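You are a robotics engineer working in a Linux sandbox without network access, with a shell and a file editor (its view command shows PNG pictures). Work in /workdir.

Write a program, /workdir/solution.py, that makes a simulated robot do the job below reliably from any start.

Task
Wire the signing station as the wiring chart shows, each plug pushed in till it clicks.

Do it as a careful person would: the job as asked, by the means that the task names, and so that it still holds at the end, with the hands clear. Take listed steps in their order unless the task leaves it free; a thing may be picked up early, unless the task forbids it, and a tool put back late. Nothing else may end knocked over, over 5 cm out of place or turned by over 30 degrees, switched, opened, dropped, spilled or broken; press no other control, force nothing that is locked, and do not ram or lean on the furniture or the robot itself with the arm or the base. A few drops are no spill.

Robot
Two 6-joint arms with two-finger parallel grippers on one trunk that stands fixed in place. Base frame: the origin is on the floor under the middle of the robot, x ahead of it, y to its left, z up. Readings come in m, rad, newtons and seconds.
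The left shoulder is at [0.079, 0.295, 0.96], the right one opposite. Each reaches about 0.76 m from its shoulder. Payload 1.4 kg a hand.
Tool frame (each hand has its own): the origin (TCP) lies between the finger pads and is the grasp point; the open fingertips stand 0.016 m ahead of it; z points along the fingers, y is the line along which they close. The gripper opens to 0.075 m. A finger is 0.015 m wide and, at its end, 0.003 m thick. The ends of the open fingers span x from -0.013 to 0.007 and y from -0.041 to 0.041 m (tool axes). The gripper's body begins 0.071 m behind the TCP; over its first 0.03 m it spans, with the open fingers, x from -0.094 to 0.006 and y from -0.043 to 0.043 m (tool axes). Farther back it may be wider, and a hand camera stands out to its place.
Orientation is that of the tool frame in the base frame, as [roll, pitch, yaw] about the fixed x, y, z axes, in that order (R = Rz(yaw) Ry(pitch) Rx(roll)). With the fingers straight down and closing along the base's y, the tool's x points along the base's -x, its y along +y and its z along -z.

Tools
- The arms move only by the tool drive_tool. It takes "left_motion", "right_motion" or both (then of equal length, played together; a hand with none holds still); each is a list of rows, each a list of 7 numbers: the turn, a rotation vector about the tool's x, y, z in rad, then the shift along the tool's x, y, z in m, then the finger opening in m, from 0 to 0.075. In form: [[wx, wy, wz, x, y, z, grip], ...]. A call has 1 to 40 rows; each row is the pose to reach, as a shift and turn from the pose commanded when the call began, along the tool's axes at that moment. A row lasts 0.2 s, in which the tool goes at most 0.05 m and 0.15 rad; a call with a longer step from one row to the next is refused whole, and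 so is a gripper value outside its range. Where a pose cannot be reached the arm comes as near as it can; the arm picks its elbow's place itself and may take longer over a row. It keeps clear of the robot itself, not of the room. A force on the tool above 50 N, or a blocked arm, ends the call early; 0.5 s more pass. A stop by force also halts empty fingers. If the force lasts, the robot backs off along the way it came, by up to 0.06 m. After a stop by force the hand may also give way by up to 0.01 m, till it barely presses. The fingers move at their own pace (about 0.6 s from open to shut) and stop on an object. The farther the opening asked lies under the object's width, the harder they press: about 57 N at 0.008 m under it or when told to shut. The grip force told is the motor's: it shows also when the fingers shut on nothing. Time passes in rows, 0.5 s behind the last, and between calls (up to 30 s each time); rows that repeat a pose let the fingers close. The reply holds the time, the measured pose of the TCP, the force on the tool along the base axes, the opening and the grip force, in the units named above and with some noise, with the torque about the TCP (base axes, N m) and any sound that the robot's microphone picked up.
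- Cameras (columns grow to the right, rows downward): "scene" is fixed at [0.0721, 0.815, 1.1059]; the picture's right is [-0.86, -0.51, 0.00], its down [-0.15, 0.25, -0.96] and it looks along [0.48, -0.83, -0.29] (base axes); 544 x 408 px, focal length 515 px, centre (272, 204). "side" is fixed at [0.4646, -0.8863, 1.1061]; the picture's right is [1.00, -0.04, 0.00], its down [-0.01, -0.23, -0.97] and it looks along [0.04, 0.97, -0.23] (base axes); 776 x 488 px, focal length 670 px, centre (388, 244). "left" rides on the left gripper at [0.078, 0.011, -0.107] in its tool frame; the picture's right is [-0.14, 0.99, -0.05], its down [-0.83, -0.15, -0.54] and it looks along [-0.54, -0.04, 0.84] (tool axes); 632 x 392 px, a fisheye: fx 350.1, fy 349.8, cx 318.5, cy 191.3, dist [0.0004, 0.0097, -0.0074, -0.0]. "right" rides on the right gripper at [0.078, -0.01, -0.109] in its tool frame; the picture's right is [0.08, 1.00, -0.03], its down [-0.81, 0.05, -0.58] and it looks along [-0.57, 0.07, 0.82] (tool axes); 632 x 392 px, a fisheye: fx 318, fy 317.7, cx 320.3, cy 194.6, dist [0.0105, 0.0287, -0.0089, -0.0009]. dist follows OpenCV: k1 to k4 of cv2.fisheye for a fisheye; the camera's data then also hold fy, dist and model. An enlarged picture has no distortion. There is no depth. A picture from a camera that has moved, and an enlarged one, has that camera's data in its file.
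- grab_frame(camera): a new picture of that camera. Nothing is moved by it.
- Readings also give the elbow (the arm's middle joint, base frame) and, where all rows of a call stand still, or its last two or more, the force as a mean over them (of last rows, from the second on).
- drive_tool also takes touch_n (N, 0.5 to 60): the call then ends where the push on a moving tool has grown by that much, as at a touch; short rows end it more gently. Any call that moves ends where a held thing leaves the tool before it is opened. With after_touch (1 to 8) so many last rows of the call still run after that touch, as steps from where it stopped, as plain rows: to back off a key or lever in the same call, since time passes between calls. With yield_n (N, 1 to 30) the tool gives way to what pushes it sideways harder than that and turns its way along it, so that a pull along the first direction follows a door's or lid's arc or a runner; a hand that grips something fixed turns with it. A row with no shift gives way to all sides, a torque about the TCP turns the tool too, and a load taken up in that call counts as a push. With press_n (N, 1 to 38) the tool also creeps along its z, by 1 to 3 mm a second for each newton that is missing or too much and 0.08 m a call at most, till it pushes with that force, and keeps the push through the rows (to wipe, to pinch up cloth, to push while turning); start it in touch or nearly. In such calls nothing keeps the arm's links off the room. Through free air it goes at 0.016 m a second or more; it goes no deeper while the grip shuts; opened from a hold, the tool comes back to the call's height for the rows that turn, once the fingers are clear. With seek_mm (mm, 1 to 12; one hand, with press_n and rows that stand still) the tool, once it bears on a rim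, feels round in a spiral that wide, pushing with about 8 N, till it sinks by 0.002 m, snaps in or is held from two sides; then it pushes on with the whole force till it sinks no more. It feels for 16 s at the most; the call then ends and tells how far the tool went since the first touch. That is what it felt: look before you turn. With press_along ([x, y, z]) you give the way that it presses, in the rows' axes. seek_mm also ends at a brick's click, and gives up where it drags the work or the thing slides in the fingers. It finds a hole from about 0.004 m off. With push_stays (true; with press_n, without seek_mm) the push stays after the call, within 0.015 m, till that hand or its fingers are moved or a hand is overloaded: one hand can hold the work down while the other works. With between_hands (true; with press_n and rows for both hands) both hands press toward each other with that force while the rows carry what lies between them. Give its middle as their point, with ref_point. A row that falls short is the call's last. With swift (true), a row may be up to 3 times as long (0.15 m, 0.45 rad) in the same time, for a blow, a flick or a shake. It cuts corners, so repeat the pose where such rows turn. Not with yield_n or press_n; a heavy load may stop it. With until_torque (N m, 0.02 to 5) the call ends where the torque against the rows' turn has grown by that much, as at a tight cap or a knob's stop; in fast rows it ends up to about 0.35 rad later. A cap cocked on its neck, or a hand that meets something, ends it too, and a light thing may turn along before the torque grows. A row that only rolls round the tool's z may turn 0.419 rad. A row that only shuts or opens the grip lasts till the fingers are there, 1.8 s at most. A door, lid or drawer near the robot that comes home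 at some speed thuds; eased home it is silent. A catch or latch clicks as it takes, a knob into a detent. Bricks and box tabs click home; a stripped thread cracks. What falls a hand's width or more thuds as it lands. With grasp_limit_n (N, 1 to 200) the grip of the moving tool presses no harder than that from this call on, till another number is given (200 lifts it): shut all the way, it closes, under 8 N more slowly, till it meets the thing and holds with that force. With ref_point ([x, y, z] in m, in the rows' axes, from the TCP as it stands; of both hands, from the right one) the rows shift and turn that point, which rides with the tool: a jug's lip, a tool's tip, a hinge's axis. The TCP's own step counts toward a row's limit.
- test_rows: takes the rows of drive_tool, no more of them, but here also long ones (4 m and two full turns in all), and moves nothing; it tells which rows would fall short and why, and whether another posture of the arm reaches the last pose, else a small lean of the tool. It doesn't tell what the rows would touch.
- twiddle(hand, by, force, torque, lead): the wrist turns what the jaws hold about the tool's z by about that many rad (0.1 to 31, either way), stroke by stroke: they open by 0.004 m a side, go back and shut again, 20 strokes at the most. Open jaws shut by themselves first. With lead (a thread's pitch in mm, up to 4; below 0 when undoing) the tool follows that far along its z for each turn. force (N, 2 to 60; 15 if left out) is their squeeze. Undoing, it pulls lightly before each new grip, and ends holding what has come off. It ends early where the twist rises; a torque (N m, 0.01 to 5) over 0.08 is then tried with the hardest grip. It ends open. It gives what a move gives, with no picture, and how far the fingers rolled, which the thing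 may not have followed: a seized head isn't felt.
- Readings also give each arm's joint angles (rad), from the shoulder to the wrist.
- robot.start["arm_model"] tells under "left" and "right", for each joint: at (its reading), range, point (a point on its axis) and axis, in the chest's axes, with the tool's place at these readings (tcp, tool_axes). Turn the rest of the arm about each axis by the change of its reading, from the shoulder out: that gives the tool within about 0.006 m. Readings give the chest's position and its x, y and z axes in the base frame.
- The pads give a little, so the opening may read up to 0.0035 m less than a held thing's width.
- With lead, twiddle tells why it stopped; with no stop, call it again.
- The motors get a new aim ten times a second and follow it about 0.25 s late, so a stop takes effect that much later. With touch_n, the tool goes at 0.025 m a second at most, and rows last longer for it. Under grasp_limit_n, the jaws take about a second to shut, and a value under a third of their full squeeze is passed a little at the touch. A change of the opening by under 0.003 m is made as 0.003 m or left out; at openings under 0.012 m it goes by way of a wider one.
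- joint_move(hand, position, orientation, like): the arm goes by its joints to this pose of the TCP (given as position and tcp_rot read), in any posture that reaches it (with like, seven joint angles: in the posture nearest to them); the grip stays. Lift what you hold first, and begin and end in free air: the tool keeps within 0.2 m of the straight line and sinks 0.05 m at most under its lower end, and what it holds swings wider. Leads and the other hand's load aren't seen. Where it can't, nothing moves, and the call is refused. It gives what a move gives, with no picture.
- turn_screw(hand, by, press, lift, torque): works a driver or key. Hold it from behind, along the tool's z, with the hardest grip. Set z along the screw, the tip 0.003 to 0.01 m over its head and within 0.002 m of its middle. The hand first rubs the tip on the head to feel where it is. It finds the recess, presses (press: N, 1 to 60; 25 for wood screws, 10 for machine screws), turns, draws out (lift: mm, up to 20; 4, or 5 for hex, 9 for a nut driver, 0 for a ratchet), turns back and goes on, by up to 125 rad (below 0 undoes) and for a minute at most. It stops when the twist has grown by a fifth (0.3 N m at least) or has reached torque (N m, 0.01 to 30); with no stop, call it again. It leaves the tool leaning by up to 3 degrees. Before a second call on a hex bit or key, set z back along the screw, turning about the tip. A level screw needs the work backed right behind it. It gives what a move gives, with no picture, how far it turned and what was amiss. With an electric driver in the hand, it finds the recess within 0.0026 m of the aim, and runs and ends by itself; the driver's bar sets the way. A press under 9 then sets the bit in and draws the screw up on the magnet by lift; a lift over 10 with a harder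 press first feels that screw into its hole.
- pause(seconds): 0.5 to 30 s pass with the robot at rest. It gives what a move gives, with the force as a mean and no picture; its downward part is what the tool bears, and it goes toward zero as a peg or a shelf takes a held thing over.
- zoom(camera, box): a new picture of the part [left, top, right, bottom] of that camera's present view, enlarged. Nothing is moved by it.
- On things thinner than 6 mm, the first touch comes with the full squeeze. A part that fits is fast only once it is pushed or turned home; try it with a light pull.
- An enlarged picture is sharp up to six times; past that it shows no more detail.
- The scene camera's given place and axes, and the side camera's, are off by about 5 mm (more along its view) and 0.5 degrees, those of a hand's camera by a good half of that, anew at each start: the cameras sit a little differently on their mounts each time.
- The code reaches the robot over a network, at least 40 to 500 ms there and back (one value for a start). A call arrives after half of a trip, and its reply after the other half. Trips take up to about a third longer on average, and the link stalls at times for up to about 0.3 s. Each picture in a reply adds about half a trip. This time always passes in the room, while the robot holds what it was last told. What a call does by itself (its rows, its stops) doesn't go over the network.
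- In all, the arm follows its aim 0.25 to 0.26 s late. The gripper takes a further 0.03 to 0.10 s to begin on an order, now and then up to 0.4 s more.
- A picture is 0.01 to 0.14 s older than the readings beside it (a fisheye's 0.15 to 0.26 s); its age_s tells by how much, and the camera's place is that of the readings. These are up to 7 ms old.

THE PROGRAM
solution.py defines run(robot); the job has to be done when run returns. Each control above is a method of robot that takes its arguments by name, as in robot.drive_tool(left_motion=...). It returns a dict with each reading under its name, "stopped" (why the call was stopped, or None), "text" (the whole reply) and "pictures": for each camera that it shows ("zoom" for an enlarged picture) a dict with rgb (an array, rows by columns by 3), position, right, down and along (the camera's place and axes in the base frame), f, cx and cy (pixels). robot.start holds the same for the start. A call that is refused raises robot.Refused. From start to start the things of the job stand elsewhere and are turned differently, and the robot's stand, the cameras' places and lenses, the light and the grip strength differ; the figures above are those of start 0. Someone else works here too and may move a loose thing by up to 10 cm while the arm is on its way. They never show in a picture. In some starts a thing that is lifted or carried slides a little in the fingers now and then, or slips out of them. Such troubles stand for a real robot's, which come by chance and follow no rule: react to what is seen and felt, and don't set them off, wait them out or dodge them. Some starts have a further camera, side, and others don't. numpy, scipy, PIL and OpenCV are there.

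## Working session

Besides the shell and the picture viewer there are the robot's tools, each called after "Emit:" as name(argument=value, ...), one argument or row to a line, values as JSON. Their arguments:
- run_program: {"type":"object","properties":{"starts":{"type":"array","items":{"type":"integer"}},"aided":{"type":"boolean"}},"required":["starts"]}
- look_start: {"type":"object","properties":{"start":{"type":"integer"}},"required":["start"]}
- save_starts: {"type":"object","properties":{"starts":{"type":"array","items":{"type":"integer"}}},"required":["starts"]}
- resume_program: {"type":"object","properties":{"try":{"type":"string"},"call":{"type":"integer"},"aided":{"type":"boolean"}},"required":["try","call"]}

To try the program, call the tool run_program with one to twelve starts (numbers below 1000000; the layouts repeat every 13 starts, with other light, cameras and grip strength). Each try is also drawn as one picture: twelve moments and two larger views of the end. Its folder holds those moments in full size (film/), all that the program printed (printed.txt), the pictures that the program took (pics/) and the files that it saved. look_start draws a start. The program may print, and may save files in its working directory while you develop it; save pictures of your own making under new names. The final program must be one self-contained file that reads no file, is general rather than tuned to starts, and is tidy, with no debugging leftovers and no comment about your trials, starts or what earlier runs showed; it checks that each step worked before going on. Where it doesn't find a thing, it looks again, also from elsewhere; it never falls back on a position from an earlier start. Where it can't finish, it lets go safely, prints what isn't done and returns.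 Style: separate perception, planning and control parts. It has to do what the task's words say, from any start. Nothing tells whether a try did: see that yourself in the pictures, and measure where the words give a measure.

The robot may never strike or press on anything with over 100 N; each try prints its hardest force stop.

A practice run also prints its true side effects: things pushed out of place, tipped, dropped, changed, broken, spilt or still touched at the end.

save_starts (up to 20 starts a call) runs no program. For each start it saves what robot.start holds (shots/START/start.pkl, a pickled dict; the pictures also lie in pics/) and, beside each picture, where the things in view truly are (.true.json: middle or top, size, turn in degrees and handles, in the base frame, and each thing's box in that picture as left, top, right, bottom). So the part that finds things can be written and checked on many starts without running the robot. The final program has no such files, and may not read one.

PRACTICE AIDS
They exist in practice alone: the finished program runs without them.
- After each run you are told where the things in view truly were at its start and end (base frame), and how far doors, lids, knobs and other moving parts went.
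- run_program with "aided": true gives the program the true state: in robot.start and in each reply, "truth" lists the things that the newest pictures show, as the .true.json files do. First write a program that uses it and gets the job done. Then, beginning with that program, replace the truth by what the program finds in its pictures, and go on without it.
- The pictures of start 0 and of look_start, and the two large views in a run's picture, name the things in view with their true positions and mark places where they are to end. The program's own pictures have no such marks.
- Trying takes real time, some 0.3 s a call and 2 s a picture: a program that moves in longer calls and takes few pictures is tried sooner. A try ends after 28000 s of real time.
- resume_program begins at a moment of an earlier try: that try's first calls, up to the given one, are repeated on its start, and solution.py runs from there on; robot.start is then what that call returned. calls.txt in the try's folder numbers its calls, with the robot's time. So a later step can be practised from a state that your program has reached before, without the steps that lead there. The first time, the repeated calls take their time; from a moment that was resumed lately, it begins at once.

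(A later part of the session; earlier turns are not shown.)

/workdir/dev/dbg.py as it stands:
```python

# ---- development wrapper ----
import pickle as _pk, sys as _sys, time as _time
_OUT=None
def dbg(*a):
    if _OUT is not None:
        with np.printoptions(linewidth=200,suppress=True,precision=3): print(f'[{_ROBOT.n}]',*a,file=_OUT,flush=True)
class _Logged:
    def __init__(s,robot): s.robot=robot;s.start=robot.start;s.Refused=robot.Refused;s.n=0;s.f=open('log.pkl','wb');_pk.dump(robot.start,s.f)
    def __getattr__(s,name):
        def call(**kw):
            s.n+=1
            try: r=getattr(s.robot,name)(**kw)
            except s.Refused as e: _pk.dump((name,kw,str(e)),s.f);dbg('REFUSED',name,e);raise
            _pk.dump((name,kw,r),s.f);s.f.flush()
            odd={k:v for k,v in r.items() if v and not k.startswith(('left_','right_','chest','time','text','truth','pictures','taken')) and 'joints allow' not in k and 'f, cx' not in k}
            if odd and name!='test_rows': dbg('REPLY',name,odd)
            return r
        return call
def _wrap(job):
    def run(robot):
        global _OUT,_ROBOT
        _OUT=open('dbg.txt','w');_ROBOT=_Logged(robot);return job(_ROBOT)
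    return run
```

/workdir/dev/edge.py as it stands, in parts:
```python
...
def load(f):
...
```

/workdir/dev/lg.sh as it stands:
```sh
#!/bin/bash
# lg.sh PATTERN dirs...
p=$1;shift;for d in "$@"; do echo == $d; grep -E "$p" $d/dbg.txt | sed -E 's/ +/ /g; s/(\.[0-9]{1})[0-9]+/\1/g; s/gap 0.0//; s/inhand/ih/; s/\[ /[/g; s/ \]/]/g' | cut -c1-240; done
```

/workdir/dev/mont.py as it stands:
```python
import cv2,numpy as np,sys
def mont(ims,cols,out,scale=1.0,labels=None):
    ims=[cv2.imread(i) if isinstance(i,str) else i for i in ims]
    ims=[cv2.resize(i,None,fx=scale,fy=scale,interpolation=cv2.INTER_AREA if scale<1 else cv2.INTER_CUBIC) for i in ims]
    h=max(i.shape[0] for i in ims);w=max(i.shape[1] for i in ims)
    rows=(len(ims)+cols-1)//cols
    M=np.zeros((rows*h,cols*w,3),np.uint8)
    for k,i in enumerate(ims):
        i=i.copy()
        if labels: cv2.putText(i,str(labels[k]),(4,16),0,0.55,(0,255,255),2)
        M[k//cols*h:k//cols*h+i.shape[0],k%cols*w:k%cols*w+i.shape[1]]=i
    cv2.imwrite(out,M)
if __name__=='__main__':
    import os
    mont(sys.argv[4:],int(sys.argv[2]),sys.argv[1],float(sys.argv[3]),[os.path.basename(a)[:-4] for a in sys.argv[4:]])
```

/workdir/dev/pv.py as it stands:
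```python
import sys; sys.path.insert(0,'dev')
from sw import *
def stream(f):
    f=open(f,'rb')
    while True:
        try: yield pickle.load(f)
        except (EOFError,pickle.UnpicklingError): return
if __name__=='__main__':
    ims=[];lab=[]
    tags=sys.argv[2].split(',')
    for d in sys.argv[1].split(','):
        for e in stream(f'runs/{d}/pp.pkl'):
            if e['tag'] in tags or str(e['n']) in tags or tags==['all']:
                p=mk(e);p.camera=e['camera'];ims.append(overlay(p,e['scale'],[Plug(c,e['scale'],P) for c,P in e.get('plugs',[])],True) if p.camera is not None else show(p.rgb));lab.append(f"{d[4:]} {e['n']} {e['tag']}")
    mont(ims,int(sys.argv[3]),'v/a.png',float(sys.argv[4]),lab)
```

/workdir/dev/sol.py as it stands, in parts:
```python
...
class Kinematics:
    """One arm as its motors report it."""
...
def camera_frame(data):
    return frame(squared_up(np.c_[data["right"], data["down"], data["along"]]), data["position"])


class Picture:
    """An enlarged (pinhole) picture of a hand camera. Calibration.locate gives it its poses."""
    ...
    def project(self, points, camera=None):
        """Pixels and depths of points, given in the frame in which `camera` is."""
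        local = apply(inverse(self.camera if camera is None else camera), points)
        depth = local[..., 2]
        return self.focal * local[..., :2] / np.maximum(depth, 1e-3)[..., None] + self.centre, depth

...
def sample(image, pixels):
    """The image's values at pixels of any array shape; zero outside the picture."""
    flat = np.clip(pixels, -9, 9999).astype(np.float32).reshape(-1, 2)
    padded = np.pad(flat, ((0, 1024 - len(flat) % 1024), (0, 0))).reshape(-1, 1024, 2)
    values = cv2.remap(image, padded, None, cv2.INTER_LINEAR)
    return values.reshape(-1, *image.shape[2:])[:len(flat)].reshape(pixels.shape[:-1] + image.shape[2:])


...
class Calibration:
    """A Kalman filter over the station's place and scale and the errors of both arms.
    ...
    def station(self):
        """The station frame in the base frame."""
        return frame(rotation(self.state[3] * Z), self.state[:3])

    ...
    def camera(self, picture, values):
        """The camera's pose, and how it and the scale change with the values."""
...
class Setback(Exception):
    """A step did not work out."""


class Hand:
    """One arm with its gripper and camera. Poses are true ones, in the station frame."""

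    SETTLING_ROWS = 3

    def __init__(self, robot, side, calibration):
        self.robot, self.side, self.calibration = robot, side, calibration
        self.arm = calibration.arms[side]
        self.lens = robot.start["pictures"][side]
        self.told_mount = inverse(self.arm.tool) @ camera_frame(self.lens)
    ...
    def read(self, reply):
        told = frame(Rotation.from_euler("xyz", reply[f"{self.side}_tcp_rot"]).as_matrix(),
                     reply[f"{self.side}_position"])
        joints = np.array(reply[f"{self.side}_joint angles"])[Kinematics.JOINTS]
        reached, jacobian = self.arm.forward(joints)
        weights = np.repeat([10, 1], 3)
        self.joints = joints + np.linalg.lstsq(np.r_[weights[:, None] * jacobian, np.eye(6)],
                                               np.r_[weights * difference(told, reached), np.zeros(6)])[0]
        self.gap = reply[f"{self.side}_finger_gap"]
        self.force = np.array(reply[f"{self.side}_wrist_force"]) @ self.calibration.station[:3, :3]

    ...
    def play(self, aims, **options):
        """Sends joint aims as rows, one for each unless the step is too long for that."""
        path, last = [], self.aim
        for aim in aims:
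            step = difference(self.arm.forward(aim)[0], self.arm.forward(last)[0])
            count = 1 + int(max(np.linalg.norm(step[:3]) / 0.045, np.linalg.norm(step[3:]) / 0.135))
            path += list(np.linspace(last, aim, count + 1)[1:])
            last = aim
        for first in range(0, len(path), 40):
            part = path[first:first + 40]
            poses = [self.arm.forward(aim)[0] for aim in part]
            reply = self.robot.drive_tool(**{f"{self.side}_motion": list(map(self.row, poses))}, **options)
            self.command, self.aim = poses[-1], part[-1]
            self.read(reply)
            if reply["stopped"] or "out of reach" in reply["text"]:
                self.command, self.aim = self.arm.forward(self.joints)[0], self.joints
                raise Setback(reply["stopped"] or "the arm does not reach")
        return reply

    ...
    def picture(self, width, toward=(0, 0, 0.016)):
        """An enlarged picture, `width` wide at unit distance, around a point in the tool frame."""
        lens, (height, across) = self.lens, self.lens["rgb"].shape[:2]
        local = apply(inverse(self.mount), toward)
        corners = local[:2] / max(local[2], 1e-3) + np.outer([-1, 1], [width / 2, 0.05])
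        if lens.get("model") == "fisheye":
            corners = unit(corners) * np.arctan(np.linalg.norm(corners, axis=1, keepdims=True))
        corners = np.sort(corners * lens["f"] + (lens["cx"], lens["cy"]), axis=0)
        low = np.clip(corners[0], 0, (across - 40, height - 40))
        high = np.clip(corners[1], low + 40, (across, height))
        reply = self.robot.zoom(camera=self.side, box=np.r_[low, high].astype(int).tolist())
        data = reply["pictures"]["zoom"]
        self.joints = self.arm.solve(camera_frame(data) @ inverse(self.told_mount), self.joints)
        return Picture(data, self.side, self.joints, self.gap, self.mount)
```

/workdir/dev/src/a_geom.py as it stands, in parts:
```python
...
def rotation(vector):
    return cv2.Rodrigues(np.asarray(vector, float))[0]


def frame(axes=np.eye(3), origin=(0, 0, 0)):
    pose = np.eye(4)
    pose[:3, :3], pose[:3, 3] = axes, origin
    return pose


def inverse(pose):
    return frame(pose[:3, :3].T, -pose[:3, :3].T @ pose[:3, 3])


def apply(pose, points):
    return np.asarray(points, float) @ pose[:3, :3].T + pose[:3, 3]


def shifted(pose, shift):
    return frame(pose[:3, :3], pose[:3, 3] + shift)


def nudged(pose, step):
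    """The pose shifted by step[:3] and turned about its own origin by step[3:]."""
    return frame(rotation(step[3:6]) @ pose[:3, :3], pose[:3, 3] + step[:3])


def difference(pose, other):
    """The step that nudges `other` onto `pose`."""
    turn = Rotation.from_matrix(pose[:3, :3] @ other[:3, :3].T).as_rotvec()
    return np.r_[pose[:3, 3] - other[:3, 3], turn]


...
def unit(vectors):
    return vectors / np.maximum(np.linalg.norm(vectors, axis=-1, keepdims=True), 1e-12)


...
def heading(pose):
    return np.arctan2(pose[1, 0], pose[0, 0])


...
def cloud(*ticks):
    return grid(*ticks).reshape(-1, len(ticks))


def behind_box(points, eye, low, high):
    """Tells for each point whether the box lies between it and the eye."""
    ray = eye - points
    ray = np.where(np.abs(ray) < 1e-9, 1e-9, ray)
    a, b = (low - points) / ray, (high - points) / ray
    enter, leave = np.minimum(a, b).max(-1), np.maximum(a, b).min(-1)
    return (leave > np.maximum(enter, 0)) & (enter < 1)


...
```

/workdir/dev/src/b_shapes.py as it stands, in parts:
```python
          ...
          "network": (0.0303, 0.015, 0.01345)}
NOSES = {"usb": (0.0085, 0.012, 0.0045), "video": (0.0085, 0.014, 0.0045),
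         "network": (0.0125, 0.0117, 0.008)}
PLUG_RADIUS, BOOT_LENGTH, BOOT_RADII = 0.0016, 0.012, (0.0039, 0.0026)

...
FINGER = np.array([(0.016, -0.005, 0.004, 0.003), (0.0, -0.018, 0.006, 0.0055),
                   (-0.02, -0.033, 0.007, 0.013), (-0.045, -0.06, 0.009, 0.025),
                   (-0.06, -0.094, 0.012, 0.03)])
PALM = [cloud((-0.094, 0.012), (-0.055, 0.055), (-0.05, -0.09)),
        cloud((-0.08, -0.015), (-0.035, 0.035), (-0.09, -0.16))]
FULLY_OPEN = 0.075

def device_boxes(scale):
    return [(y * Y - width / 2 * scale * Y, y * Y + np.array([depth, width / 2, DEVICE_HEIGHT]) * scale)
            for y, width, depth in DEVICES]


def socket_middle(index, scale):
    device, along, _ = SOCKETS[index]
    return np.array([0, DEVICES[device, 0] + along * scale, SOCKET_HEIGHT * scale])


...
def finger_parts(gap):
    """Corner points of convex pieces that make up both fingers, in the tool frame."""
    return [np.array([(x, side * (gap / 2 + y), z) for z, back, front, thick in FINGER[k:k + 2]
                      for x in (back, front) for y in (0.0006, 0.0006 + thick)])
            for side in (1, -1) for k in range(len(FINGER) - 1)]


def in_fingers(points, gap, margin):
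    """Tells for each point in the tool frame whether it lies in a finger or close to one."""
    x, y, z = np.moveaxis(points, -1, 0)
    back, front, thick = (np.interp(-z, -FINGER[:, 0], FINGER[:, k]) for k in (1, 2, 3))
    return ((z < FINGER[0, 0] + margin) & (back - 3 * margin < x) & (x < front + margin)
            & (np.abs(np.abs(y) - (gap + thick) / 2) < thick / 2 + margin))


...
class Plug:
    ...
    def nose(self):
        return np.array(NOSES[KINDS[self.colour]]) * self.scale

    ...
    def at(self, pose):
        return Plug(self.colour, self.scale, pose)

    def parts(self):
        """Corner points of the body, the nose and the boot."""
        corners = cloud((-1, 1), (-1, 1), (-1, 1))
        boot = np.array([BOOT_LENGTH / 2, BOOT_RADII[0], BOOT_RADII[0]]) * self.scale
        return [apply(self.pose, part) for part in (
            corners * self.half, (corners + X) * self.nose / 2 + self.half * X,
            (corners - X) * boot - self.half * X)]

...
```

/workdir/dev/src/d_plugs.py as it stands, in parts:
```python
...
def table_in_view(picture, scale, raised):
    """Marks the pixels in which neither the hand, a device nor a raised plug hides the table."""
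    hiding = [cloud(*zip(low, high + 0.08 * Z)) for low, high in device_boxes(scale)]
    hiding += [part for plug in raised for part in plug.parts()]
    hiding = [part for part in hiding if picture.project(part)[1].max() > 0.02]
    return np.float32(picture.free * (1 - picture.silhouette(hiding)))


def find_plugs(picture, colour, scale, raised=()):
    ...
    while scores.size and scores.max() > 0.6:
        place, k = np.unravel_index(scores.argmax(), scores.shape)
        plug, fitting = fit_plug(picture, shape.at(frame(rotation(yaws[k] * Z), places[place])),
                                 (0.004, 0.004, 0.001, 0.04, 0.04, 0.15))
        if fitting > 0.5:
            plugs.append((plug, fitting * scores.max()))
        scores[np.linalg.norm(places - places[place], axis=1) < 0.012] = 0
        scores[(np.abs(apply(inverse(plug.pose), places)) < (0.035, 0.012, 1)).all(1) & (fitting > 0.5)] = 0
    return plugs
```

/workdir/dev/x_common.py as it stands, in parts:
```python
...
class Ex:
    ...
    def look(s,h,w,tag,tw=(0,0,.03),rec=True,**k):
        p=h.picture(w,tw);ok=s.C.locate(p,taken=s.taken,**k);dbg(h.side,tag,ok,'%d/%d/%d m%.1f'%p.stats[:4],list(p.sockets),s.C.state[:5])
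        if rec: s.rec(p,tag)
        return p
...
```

View /workdir/v/a.png

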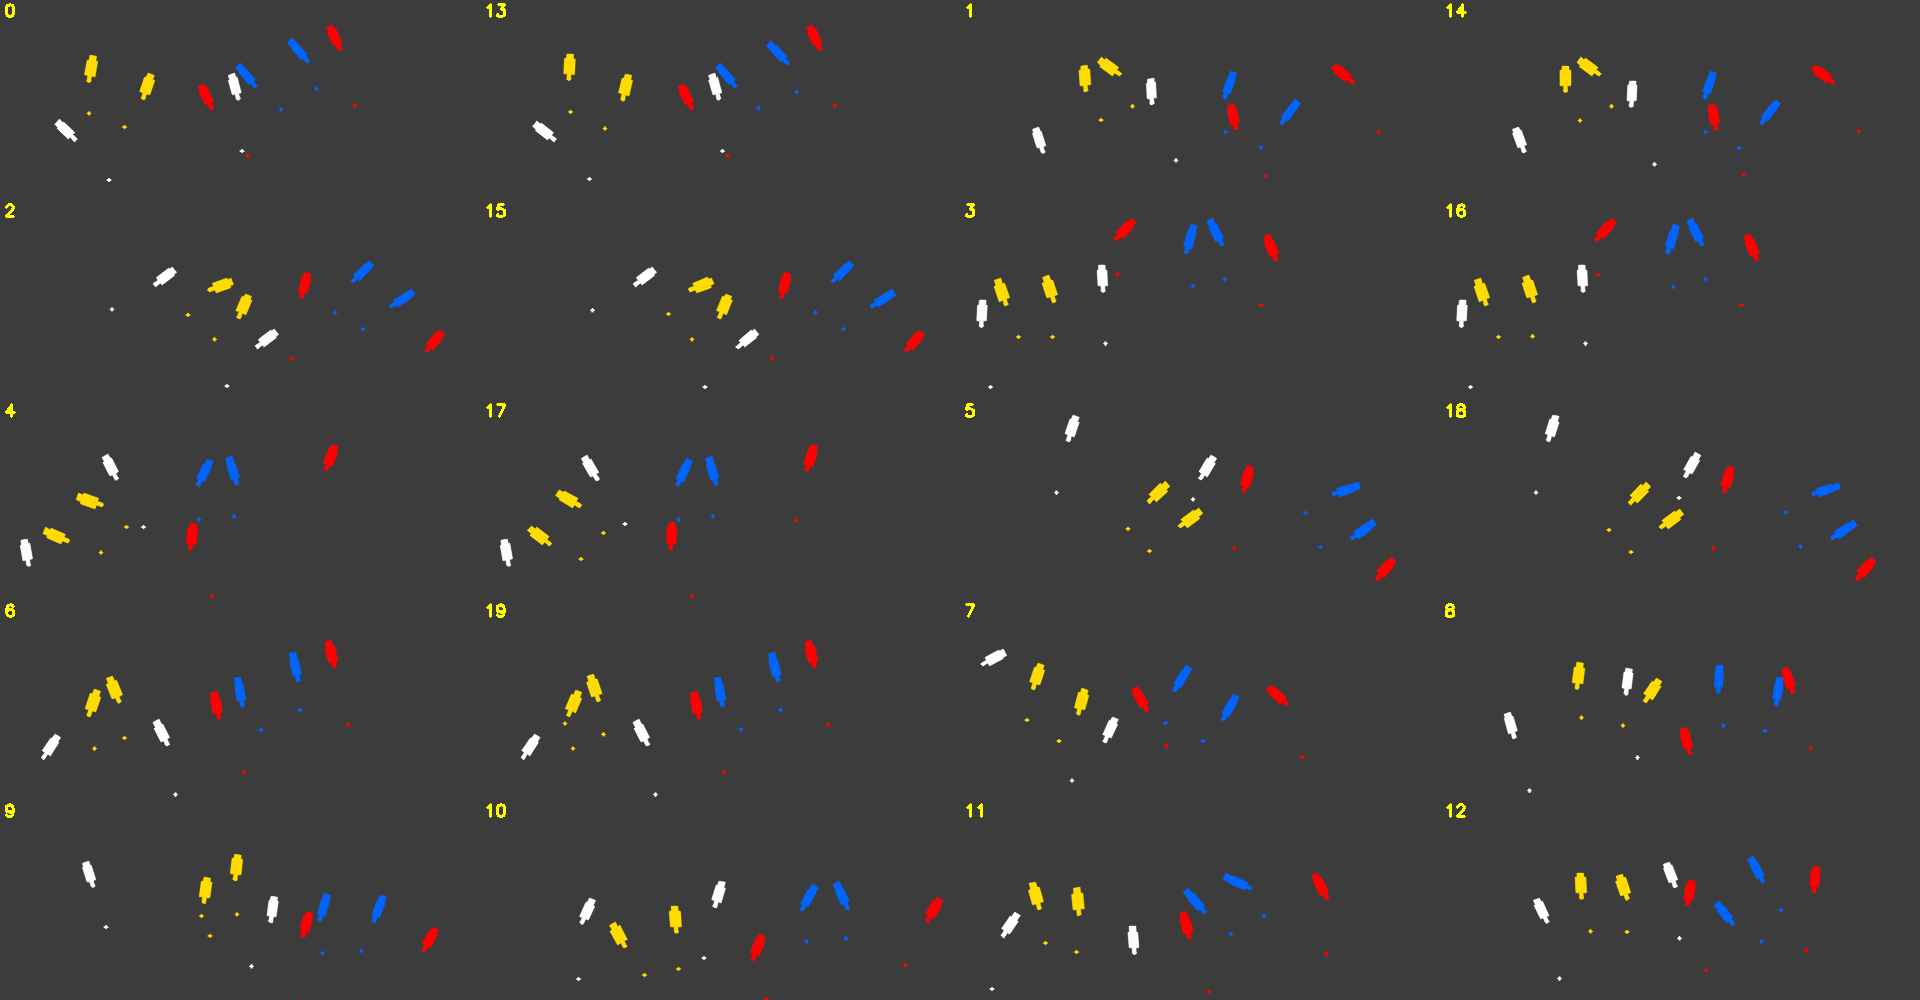

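```bash
cd /workdir && export OMP_NUM_THREADS=1 OPENBLAS_NUM_THREADS=1 && cat > /tmp/c.py <<'E'
import sys; sys.path.insert(0,'dev')
from sw import *
import glob
ims=[]
for s in range(20):
    o={}
    for f in glob.glob(f'shots/{s}/pics/*.true.json'):
        for t in json.load(open(f))['things']: o[t['name']]=t
    for t in o.values():
        if not t['name'].endswith(('plug','lead')): print(s,t['name'],t.get('centre',t.get('top')),t.get('size'),t.get('yaw'),t.get('tilt'))
    if s<13 or s in (14,17,19): ims.append(cv2.resize(cv2.imread(f'shots/{s}/pics/000_scene.png'),(480,330)))
mont(ims,4,'v/a.png',1,[str(i) for i in list(range(13))+[14,17,19]])
for s in range(13):
    st=pickle.load(open(f'shots/{s}/start.pkl','rb'));print(s,st['left_position'],st['right_position'],st['pictures']['left']['rgb'].shape,round(st['pictures']['left']['f']),round(st['pictures']['right']['f']),st['pictures']['left'].get('model'))
E
python /tmp/c.py
```

```text
2 tumbler [0.645, -0.429, 0.796] [0.08, 0.078, 0.092] 89.0 0
3 toilet cleaner bottle [0.681, -0.33, 0.87] [0.088, 0.07, 0.266] -167.0 0
4 vacuum flask [0.613, 0.598, 0.879] [0.076, 0.076, 0.265] 99.0 0
6 cream cleaner [0.475, 0.645, 0.841] [0.08, 0.047, 0.215] -36.0 0
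9 model motor car [0.699, 0.417, 0.827] [0.181, 0.094, 0.17] 109.0 0
9 wiring chart [0.729, -0.175, 0.908] [0.428, 0.199, 0.332] -98.0 0
11 water jug [0.637, -0.384, 0.837] [0.175, 0.119, 0.21] -152.0 0
11 wiring chart [0.715, 0.211, 0.893] [0.415, 0.193, 0.322] -74.0 0
14 tumbler [0.507, 0.525, 0.788] [0.08, 0.078, 0.092] 145.0 0
15 wiring chart [0.731, -0.128, 0.908] [0.408, 0.189, 0.316] -102.0 0
15 tumbler [0.645, -0.429, 0.796] [0.08, 0.078, 0.092] 89.0 0
16 toilet cleaner bottle [0.681, -0.33, 0.87] [0.088, 0.07, 0.266] -167.0 0
17 vacuum flask [0.625, 0.572, 0.879] [0.076, 0.076, 0.265] 99.0 0
17 oven cleaner can [0.524, -0.354, 0.854] [0.057, 0.057, 0.216] -18.0 0
19 cream cleaner [0.475, 0.645, 0.841] [0.08, 0.047, 0.215] -36.0 0
0 [0.3324, 0.2144, 0.9749] [0.2871, -0.4265, 0.9714] (392, 632, 3) 350 318 fisheye
1 [0.3048, 0.1295, 0.9792] [0.3091, -0.1192, 0.9786] (392, 632, 3) 337 343 fisheye
2 [0.3005, 0.401, 1.0075] [0.3053, -0.249, 0.9853] (392, 632, 3) 353 330 fisheye
3 [0.3452, 0.2581, 0.9744] [0.3001, -0.3952, 0.9715] (392, 632, 3) 349 360 fisheye
4 [0.3206, 0.3224, 0.9831] [0.2662, -0.0413, 0.9842] (392, 632, 3) 318 359 fisheye
5 [0.2707, 0.0314, 0.9883] [0.3105, -0.2432, 0.9862] (392, 632, 3) 330 349 fisheye
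6 [0.3284, 0.2721, 0.9721] [0.2674, -0.0351, 0.9728] (392, 632, 3) 326 356 fisheye
7 [0.3465, 0.2469, 0.9812] [0.2681, -0.0224, 0.9821] (392, 632, 3) 340 345 fisheye
8 [0.295, 0.1545, 0.9789] [0.2991, -0.142, 0.9795] (392, 632, 3) 320 348 fisheye
9 [0.2874, 0.4198, 0.9766] [0.2906, -0.1608, 0.9778] (392, 632, 3) 327 346 fisheye
10 [0.2615, 0.0701, 0.978] [0.3253, -0.2222, 0.9761] (392, 632, 3) 352 338 fisheye
11 [0.2874, 0.2711, 0.9702] [0.3026, -0.3914, 0.9681] (392, 632, 3) 349 348 fisheye
12 [0.3144, 0.1021, 0.9754] [0.2993, -0.1414, 0.9745] (392, 632, 3) 335 344 fisheye
```

View /workdir/v/a.png

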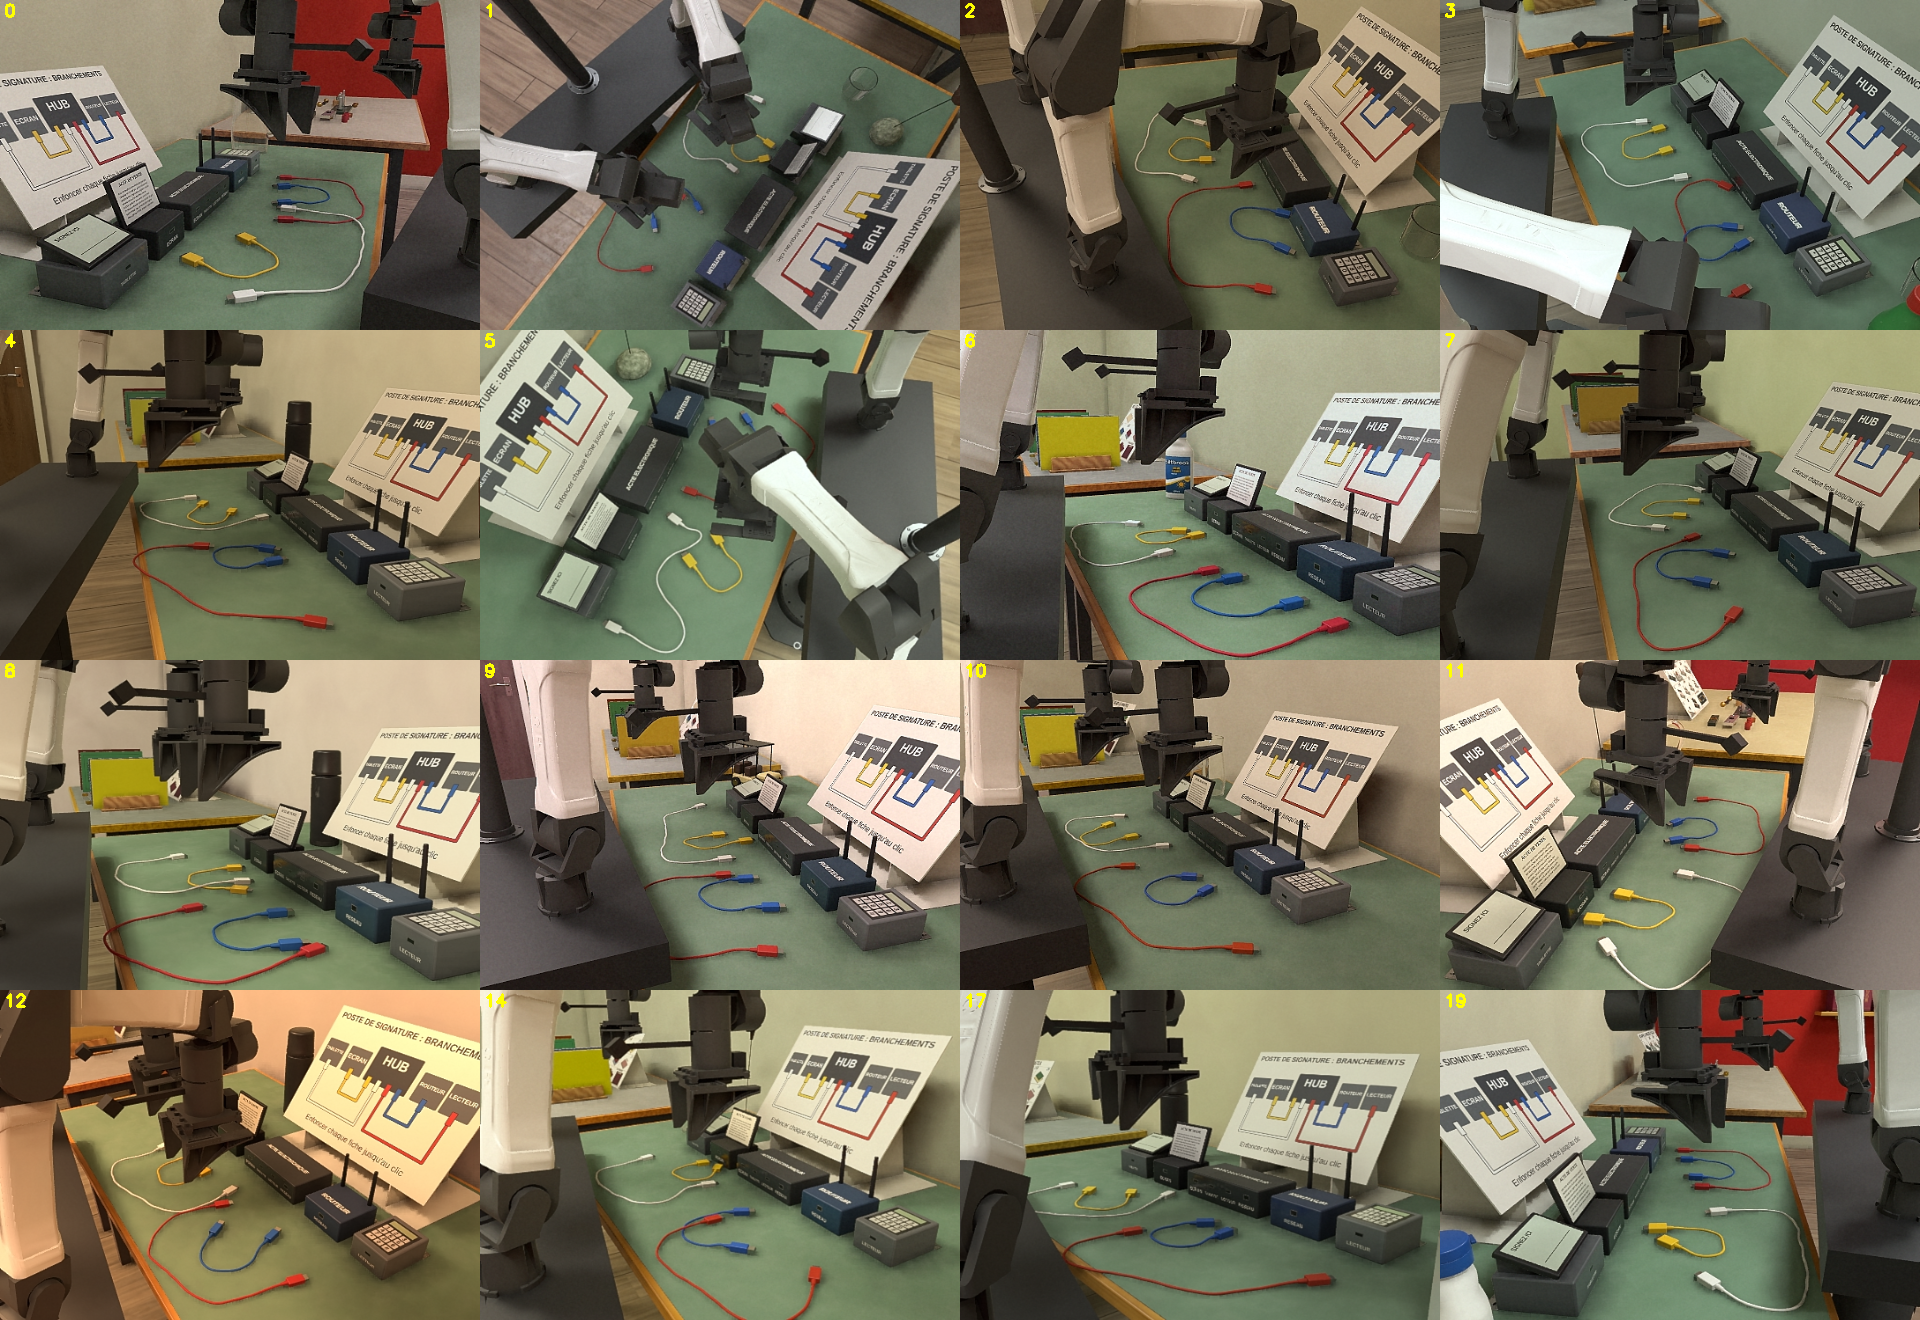

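```bash
cd /workdir && export OMP_NUM_THREADS=1 OPENBLAS_NUM_THREADS=1 && python - <<'E'
import sys; sys.path.insert(0,'dev')
from pv import *
L=list(stream('runs/011_start0/log.pkl'));K=Kinematics(L[0],'left');print(K.limits,K.points,K.axes,sep='\n')
for n,kw,r in L[1:]:
    if isinstance(r,dict) and r.get('heard'): print(r['text']);break
for n,kw,r in L[1:]:
    if isinstance(r,dict) and r.get('stopped'): print(r['text'][:400]);break
E
dev/lg.sh "plug |HELD (closed|lifted|off30|end|open)" runs/011_start0; tail -3 runs/011_start0/calls.txt | cut -c1-200; grep -h -A3 "would fall" runs/00*/printed.txt runs/0*/dbg.txt | head -8 | cut -c1-400
```

```text
[[-2.583 -1.536  0.035 -1.536  0.035 -2.059]
 [ 3.019  2.059  3.054  1.536  3.107  2.059]]
[[0.06  0.3   0.919]
 [0.079 0.295 0.96 ]
 [0.133 0.28  1.218]
 [0.377 0.213 1.215]
 [0.414 0.202 1.141]
 [0.376 0.213 1.106]]
[[ 0.     0.    -1.   ]
 [ 0.266  0.964  0.   ]
 [ 0.266  0.964  0.   ]
 [ 0.266  0.964  0.   ]
 [ 0.964 -0.266 -0.003]
 [ 0.    -0.009  1.   ]]
time_s: 90.7
left_position: [0.3325, 0.2146, 0.9749]
left_tcp_rot: [3.133, 0.0, 3.135]
left_wrist_force: [0.4, -0.5, 0.0]
left_mean force: [0.2, 0.56, -0.01]
left_wrist_torque: [0.01, 0.02, 0.04]
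left_finger_gap: 0.0749
left_gripper_force: 0.0
left_joint angles: [0.269, 0.215, 0.0, 1.607, 1.321, 1.58, 0.262]
left_elbow: [0.133, 0.2802, 1.2182]
right_position: [0.5716, -0.089, 0.7854]
right_tcp_rot: [-3.14, 0.452, -2.962]
right_wrist_force: [-15.7, -4.8, -0.6]
right_mean force: [-18.64, -5.1, -0.2]
right_wrist_torque: [-0.01, 0.23, -0.05]
right_finger_gap: 0.0144
right_gripper_force: 56.9
right_joint angles: [0.405, 1.042, 0.0, 1.059, 0.599, 1.67, 0.204]
right_elbow: [0.2879, -0.2019, 1.093]
right joints allow a turn about the tool's z of: [1.745, -2.269]
chest position: [-0.0002, -0.0001, 0.9599]
chest axes: [[1.0, 0.0, 0.0002], [0.0, 1.0, 0.0001], [-0.0002, -0.0001, 1.0]]
heard: snap
time_s: 99.5
left_position: [0.3326, 0.2147, 0.9749]
left_tcp_rot: [3.133, 0.0, 3.135]
left_wrist_force: [0.6, 0.5, 0.4]
left_mean force: [-0.28, -0.17, 0.48]
left_wrist_torque: [-0.01, -0.03, 0.01]
left_finger_gap: 0.0749
left_gripper_force: 0.1
left_joint angles: [0.269, 0.215, 0.0, 1.607, 1.321, 1.58, 0.262]
left_elbow: [0.1341, 0.2801, 1.2181]
right_position: [0.5696, -0.089, 0.7852]
right_tcp
== runs/011_start0
[10] plug 1.0 [-100.0 -201.5 6.0] [-0.6 1.9 28.6] tool err [-1.0 2.1 -3.8 -0.1 0.6 0.3] [1.5 0.2 -0.4]
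[12] plug 1.0 [-99.5 -201.2 5.9] [0.2 1.8 28.3] tool err [1.8 1.1 3.5 0.2 -0.7 0.0] [0.1 0.5 1.2]
[14] plug 0.9 [-100.8 -202.9 5.8] [0.1 0.8 28.1] tool err [-2.1 -1.0 -0.7 -0.2 0.6 -0.2] [-0.3 0.1 2.6]
[16] HELD closed 0.8 tip [-77.2 -2.7 -33.2] rpy [0.5 3.7 28.2] ih [0.3 -0.2 1.7 -0.0 3.2 0.1] kin tip [-77.2 -2.7 -33.2]  F [-2.1 -0.7 4.3]
[18] HELD lifted 0.9 tip [-81.9 -5.1 -8.9] rpy [0.3 3.7 28.2] ih [0.4 -0.1 1.4 -0.0 2.0 0.3] kin tip [-82.1 -5.5 -9.2]  F [-0.3 0.1 -2.1]
[20] HELD off30 0.7 tip [-32.3 -3.3 -1.7] rpy [-0.1 0.4 -0.1] ih [0.9 -0.1 1.1 0.0 2.1 0.2] kin tip [-32.3 -2.6 -1.9]  F [-3.8 -1.3 0.3]
[57] HELD open 0.7 tip [10.5 0.0 0.0] rpy [-0.7 2.0 0.1] ih [-1.7 -0.6 1.1 -0.2 2.5 0.2] kin tip [10.7 -0.4 0.2]  F [-2.7 0.1 0.5]
[59] HELD end 0.8 [10.2 -0.2 0.6] [-0.9 3.3 0.0]
[63] plug 1.0 [-87.4 -275.7 5.6] [-0.1 1.1 13.0] tool err [2.4 -3.1 -6.3 -0.1 -0.6 -0.3] [0.9 0.0 0.9]
[65] plug 0.9 [-87.8 -275.8 6.1] [-0.3 2.0 12.7] tool err [1.9 -1.0 1.7 0.1 -0.2 -0.8] [-0.7 -0.5 1.7]
[67] plug 0.9 [-88.9 -275.2 5.8] [-0.2 2.4 12.9] tool err [1.1 -0.0 0.2 -0.3 -0.1 0.0] [0.0 0.2 1.1]
[69] HELD closed 0.9 tip [-66.0 35.4 -32.9] rpy [0.0 3.1 12.8] ih [-2.7 -0.2 0.0 0.5 3.2 0.0] kin tip [-66.0 35.4 -32.9]  F [-0.0 0.5 1.]
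[71] HELD lifted 0.9 tip [-60.7 34.8 1.5] rpy [0.2 1.8 12.9] ih [-2.1 -0.1 -0.4 0.8 2.0 0.2] kin tip [-60.8 35.6 1.5]  F [-0.7 0.4 -0.8]
[73] HELD off30 0.9 tip [-29.0 3.0 2.3] rpy [0.2 0.3 -0.3] ih [-1.9 -0.0 -0.5 0.7 2.2 0.3] kin tip [-29.5 1.1 1.8]  F [-4.3 0.5 0.1]
[108] HELD open 0.9 tip [8.7 -0.1 0.5] rpy [-0.0 -0.3 -0.1] ih [-4.6 -0.1 -1.5 -0.4 2.3 -0.2] kin tip [8.2 0.0 -0.1]  F [-0.3 -0.0 0.]
[110] HELD end 0.9 [7.3 -0.2 1.0] [-0.3 0.3 0.0]
108 188.2 s zoom
109 191.3 s drive_tool
110 191.9 s zoom
{'stopped': None, 'text': 'left hand would fall short: row 2 (row 2: the arm would meet the other arm; short by 0.473 m and 0.0 rad; no clear posture reaches the last pose from here)', 'left hand would fall short': 'row 2 (row 2: the arm would meet the other arm; short by 0.473 m and 0.0 rad; no clear posture reaches the last pose from here)', 'truth': [{'name': 'white lead', 'centre': [0.279, 0.1
```

```bash
cd /workdir && cp -r dev/src dev/src_011 && python - <<'E'
import re
def sub(f,a,b):
    s=open(f).read();assert s.count(a)==1,(f,a,s.count(a));open(f,'w').write(s.replace(a,b))
f='dev/src/b_shapes.py'
sub(f,'''NOSES = {"usb": (0.0085, 0.012, 0.0045), "video": (0.0085, 0.014, 0.0045),
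         "network": (0.0125, 0.0117, 0.008)}
PLUG_RADIUS, BOOT_LENGTH, BOOT_RADII = 0.0016, 0.012, (0.0039, 0.0026)''','''NOSES = {"usb": (0.01, 0.012, 0.0045), "video": (0.01, 0.014, 0.0045),
         "network": (0.014, 0.0117, 0.008)}
PLUG_RADIUS, BOOT_LENGTH, BOOT_RADIUS, CORD_RADIUS = 0.0016, 0.011, 0.0039, 0.0023''')
sub(f,'BOOT_RADII[0], BOOT_RADII[0]','BOOT_RADIUS, BOOT_RADIUS')
sub(f,'''FULLY_OPEN = 0.075''','''CAMERA_BODY = cloud((0.06, 0.105), (-0.03, 0.03), (-0.095, -0.14))
FINGERTIP, FULLY_OPEN = 0.016 * Z, 0.075''')
sub(f,'''def in_fingers(points, gap, margin):''','''def finger_section(z):
    """The least x, greatest x and thickness of a finger at these places along the tool's z."""
    return (np.interp(-z, -FINGER[:, 0], FINGER[:, k]) for k in (1, 2, 3))


def in_fingers(points, gap, margin):''')
sub(f,'''    back, front, thick = (np.interp(-z, -FINGER[:, 0], FINGER[:, k]) for k in (1, 2, 3))
''','''    back, front, thick = finger_section(z)
''')
sub(f,'''    def parts(self):''','''    def level(self):
        return self.at(frame(rotation(heading(self.pose) * Z), self.middle))

    def before(self, socket, depth):
        """This plug in line with a socket, its tip `depth` beyond the device's front."""
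        place = socket_middle(socket, self.scale) + (depth - self.half[0] - self.nose[0]) * X
        return self.at(frame(origin=place))

    def seated(self, socket):
        return self.before(socket, self.nose[0] - 0.0015)

    def parts(self):''')
sub('dev/src/a_geom.py','''def behind_box(''','''def filled(parts):
    """Points spread through convex parts that are given by their corners."""
    return np.concatenate([((2 * part[:, None] + part) / 3).reshape(-1, 3) for part in parts]
                          + [np.empty((0, 3))])


def behind_box(''')
sub('dev/src/d_plugs.py','''    return plugs

''','''    return plugs


def find_cords(picture, scale, plugs):
    """For each colour, points on top of the cord where it lies on the table."""
    around = np.ones((1 + int(0.015 * picture.focal),) * 2)
    seen = cv2.erode(table_in_view(picture, scale, plugs), around)
    places = cloud(np.arange(-0.4, 0, 0.002), np.arange(-0.55, 0.55, 0.002), CORD_RADIUS)
    pixels = picture.project(places)[0]
    return {colour: places[sample(tint * seen, pixels) > 0.5] + CORD_RADIUS * Z
            for colour, tint in picture.colours.items()}

''')
sub('dev/dbg.py',"'pictures','taken'","'pictures','taken','stops so'")
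E
cat > dev/src/e_plan.py <<'E'
# ======================================================================================
# Planning
# ======================================================================================


def hand_pose(position, yaw, lean):
    """A tool pose whose fingers point down and, by `lean`, toward the heading `yaw`."""
    return frame(rotation(yaw * Z) @ rotation(-lean * Y) @ np.diag([-1.0, 1, -1]), position)


@dataclass
class Grasp:
    """A tool pose in a plug's frame, the opening to come with and the width to close on."""

    plug: Plug
    hold: np.ndarray
    opening: float
    width: float
    play: float
    cost: float

    def tool(self, plug):
        return plug.level().pose @ self.hold


@dataclass
class Scene:
    """What stands in the way: devices, seated plugs, and the loose plugs and cords on the table."""

    scale: float
    seated: list
    loose: list
    cords: dict

    def is_clear(self, tool, opening, margin):
        """Tells whether the hand keeps off the devices, the seated plugs and the table."""
        boxes = device_boxes(self.scale)
        boxes += [(low + 0.055 * X, high + 0.075 * Z) for low, high in boxes]
        boxes += [(filled(plug.parts()).min(0) * (X + Y), filled(plug.parts()).max(0)) for plug in self.seated]
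        points = apply(tool, filled(finger_parts(opening) + PALM + [CAMERA_BODY]))
        return (apply(tool, CAMERA_BODY)[:, 2].min() > 0.015 + margin and not any(
            ((points > low - margin) & (points < high + margin)).all(1).any() for low, high in boxes))

    def around(self, plug, own_cord=True):
        """Points of the loose things other than this plug."""
        cords = [points for colour, points in self.cords.items() if own_cord or colour != plug.colour]
        return np.concatenate(cords + [filled(other.parts()) for other in self.loose if other is not plug])

    def grasps(self, plug, places, leans, turns):
        """The grasps that leave the fingers room, the best first; earlier choices are preferred."""
        found, around = [], apply(inverse(plug.level().pose), self.around(plug))
        for choice in itertools.product(*map(enumerate, (places, leans, turns, (0.0028, 0.006)))):
            ranks, (along, lean, turn, height) = zip(*choice)
            half = plug.half[1] if abs(along) < plug.half[0] else BOOT_RADIUS
            hold = hand_pose((along, 0, height - plug.half[2]), turn, lean) @ frame(origin=-FINGERTIP)
            x, y, z = apply(inverse(hold), around[around[:, 2] > height - plug.half[2]]).T
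            back, front, thick = finger_section(z)
            near = (back - 0.003 < x) & (x < front + 0.003)
            left, right = (np.min((side * y - thick - half)[near & (side * y > 0)], initial=0.016) / 2
                           for side in (1, -1))
            play, (left, right) = min(left, right), np.maximum([left, right], 0.0015)
            cost = np.dot(ranks, (0.3, 1, 2, 2.5)) + 1500 * max(0.004 - play, 0)
            grasp = Grasp(plug, hold @ frame(origin=(left - right) / 2 * Y), 2 * half + left + right,
                          2 * half, play, cost)
            if self.is_clear(grasp.tool(plug), grasp.opening, 0.004):
                found.append(grasp)
        return sorted(found, key=lambda grasp: grasp.cost)

    def plugging_grasps(self, plug):
        """Grasps from behind, with which the plug can be pushed into a socket."""
        grasps = self.grasps(plug, (-0.004, -0.007, -0.001, -0.01, 0.002), (0.45, 0.36), (0,))
        return [grasp for grasp in grasps if grasp.play > 0.0015]

    def shifting_grasps(self, plug):
        """Any grasps, also by the boot, with which the plug can be laid down somewhere else."""
        return self.grasps(plug, (-0.002, -0.008, 0.005, -0.013, 0.011, -0.024), (0.25, 0, 0.5), (0, np.pi))

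    def free_places(self, plug, socket):
        """Poses for a plug on the table near its socket with room around it, the best first."""
        around, places = self.around(plug, own_cord=False), []
        ideal = socket_middle(socket, self.scale) * Y - 0.085 * X + plug.half[2] * Z
        for yaw in np.array([0, 0.5, 1]) * np.sign(heading(plug.pose)):
            for shift in cloud(np.arange(-0.05, 0.031, 0.01), np.arange(-0.07, 0.071, 0.01), 0):
                pose = frame(rotation(yaw * Z), ideal + shift)
                beyond = np.abs(apply(inverse(pose), around)[:, :2]) - (0.03, plug.half[1])
                room = np.min(beyond.max(1), initial=0.025)
                places.append((np.linalg.norm(shift) + 0.05 * abs(yaw) - 6 * room, pose))
        return [pose for _, pose in sorted(places, key=lambda place: place[0])]


def pair_up(plugs, sockets, scale):
    """Gives each loose plug of a lead one of its open sockets, so that the cord does not cross."""
    if len(plugs) == len(sockets) == 2:
        leftward = Y + sum(plug.pose[:3, 1] for plug in plugs)
        return list(zip(sorted(plugs, key=lambda plug: -plug.middle @ leftward), sockets))
    return [(plug, min(sockets, key=lambda k: np.linalg.norm(socket_middle(k, scale) - plug.middle)))
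            for plug in plugs]


E
cat > dev/src/f_control.py <<'E'
# ======================================================================================
# Control
# ======================================================================================


class Setback(Exception):
    """A step did not work out."""


class Hand:
    """One arm with its gripper and camera. Poses are true ones, in the station frame."""

    SETTLING_ROWS = 3
    STIFFNESS = np.array([80, 80, 80, 10, 10, 10])
    LAGS = np.outer([-1, 1], [0.004, 0.016, 0.012, 0.011, 0.011, 0.01])
    LEAST_RUN = np.array([0.008, 0.015, 0.015, 0.02, 0.02, 0.02])

    def __init__(self, robot, side, calibration):
        self.robot, self.side, self.calibration = robot, side, calibration
        self.sign = 1 if side == "left" else -1
        self.arm = calibration.arms[side]
        self.lens = robot.start["pictures"][side]
        self.told_mount = inverse(self.arm.tool) @ camera_frame(self.lens)
        self.mount = self.told_mount
        self.command, self.aim = self.arm.tool, self.arm.rest
        self.grip = FULLY_OPEN
        # How far each joint stays behind its aim after turning backward (row 0) or forward (row 1).
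        self.lags = self.LAGS.copy()
        self.sounds = ""
        self.read(robot.start)

    def read(self, reply):
        told = frame(Rotation.from_euler("xyz", reply[f"{self.side}_tcp_rot"]).as_matrix(),
                     reply[f"{self.side}_position"])
        joints = np.array(reply[f"{self.side}_joint angles"])[Kinematics.JOINTS]
        reached, jacobian = self.arm.forward(joints)
        weights = np.repeat([10, 1], 3)
        self.joints = joints + np.linalg.lstsq(np.r_[weights[:, None] * jacobian, np.eye(6)],
                                               np.r_[weights * difference(told, reached), np.zeros(6)])[0]
        self.gap = reply[f"{self.side}_finger_gap"]
        self.force = np.array(reply[f"{self.side}_wrist_force"]) @ self.calibration.station[:3, :3]
        self.sounds += str(reply.get("heard") or "")

    def forward(self, joints):
        return self.calibration.forward(self.side, joints)

    @property
    def pose(self):
        return self.forward(self.joints)[0]

    def solve(self, pose, seed=None):
        return self.arm.solve(pose, self.joints if seed is None else seed, self.forward)

    def row(self, aim):
        local = difference(inverse(self.command) @ self.arm.forward(aim)[0], np.eye(4))
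        return [*local[3:].tolist(), *local[:3].tolist(), float(self.grip)]

    def can_reach(self, poses):
        """Tells whether the joints allow the poses and the arm keeps clear of the robot in them."""
        path = [self.solve(pose, Calibration.TYPICAL_JOINTS) for pose in poses]
        for joints, pose in zip(path, poses):
            if (np.abs(difference(self.forward(joints)[0], pose)).max() > 1e-3
                    or np.abs(joints - self.arm.limits).min() < 0.12):
                return False
        reply = self.robot.test_rows(**{f"{self.side}_motion": list(map(self.row, path))})
        dbg("test", reply["text"][:200])  #DBG
        return "fall short" not in reply["text"]

    def play(self, aims):
        """Sends joint aims as rows, one for each unless the step is too long, and lets the arm settle."""
        path, last = [], self.aim
        for aim in list(aims) + [aims[-1]] * self.SETTLING_ROWS:
            step = difference(self.arm.forward(aim)[0], self.arm.forward(last)[0])
            count = 1 + int(max(np.linalg.norm(step[:3]) / 0.045, np.linalg.norm(step[3:]) / 0.135))
            path += list(np.linspace(last, aim, count + 1)[1:])
            last = aim
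        for first in range(0, len(path), 40):
            part = path[first:first + 40]
            reply = self.robot.drive_tool(**{f"{self.side}_motion": list(map(self.row, part))})
            self.read(reply)
            cut_short = reply["stopped"] or "out of reach" in reply["text"]
            self.aim = self.joints if cut_short else part[-1]
            self.command = self.arm.forward(self.aim)[0]
            if cut_short:
                raise Setback(reply["stopped"] or "the arm does not reach")

    def move(self, *goals, speed=0.15):
        """Goes through poses in straight lines, leading each joint by its lag, and learns the lags."""
        start, joints, aims = self.pose, self.joints, []
        lead, travel = np.clip(self.aim - joints, *2 * self.LAGS), np.zeros(6)
        for goal in goals:
            step = difference(goal, start)
            count = 1 + int(max(np.linalg.norm(step[:3]), np.linalg.norm(step[3:]) / 5) / (0.2 * speed))
            for share in np.linspace(0, 1, count + 1)[1:]:
                turn = self.solve(nudged(start, share * step), joints) - joints
                joints, travel = joints + turn, np.where(turn * travel < 0, 0, travel) + turn
                lead = np.where(np.abs(travel) > 0.001, np.choose(travel > 0, self.lags), lead)
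                aims.append(joints + lead)
            start = goal
        self.play(aims)
        lags = np.clip(self.aim - self.joints, *2 * self.LAGS)
        self.lags = np.where([travel < -0.02, travel > 0.02], (self.lags + lags) / 2, self.lags)

    def close_in(self, goal, way, look, tries):
        """Comes to a pose along `way`, again and again, till it is hit well enough.

        Every joint takes the same run-up each time, so that its friction and play repeat and can
        be made up for. `look` gives the true pose, the goal as seen now and whether it is hit.
        """
        run = self.solve(goal) - self.solve(shifted(goal, -0.014 * unit(way)))
        run = np.copysign(np.maximum(np.abs(run), self.LEAST_RUN), run)
        lead = np.choose(run > 0, self.lags)
        slack = np.choose(run < 0, self.lags) - lead
        for attempt in range(tries):
            joints = self.solve(goal)
            start = joints + lead - run
            self.play([start + slack] * 3 + list(np.linspace(start, joints + lead, 5)))
            tool, goal, hit = look(attempt)
            if hit:
                return True
            lead = lead + (joints - self.solve(tool)).clip(-0.03, 0.03) * (0.5 if attempt else 0.8)
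        return False

    def presser(self, point):
        """A function that aims `depth` ahead of here and pushes at `point` of the tool with `force`.

        Every joint's aim leads by its share of the force, so the soft wrist stays straight.
        """
        start, joints, lead = self.pose, self.joints, self.aim - self.joints

        def press(depth, force):
            goal = self.solve(shifted(start, depth * X), joints)
            pose, jacobian = self.forward(goal)
            torques = jacobian.T @ np.r_[X, np.cross(pose[:3, :3] @ point, X)] * force
            aim = goal + lead + torques / self.STIFFNESS
            self.play(np.linspace(self.aim, aim, 3 + int(np.abs(aim - self.aim).max() / 0.08))[1:])
        return press

    def set_grip(self, opening):
        self.grip = min(opening, FULLY_OPEN)
        self.play([self.aim])

    def picture(self, width, toward=FINGERTIP):
        """An enlarged picture, `width` wide at unit distance, around a point in the tool frame."""
        lens, (height, across) = self.lens, self.lens["rgb"].shape[:2]
        local = apply(inverse(self.mount), toward)
        corners = local[:2] / max(local[2], 1e-3) + np.outer([-1, 1], [width / 2, 0.05])
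        if lens.get("model") == "fisheye":
            corners = unit(corners) * np.arctan(np.linalg.norm(corners, axis=1, keepdims=True))
        corners = np.sort(corners * lens["f"] + (lens["cx"], lens["cy"]), axis=0)
        low = np.clip(corners[0], 0, (across - 40, height - 40))
        high = np.clip(corners[1], low + 40, (across, height))
        reply = self.robot.zoom(camera=self.side, box=np.r_[low, high].astype(int).tolist())
        data = reply["pictures"]["zoom"]
        self.joints = self.arm.solve(camera_frame(data) @ inverse(self.told_mount), self.joints)
        return Picture(data, self.side, self.joints, self.gap, self.mount)


E
grep -n "test_rows" -r runs/003_start0/printed.txt runs/00[2-6]_start*/printed.txt | head; grep -h -o "'text': '[^']*'" runs/00[2-6]_start*/printed.txt | grep -i -E "short|reach" | head -5 | cut -c1-300
```

```text
'text': 'left hand would fall short: row 2 (row 2: the arm would meet the other arm; short by 0.473 m and 0.0 rad; no clear posture reaches the last pose from here)'
```

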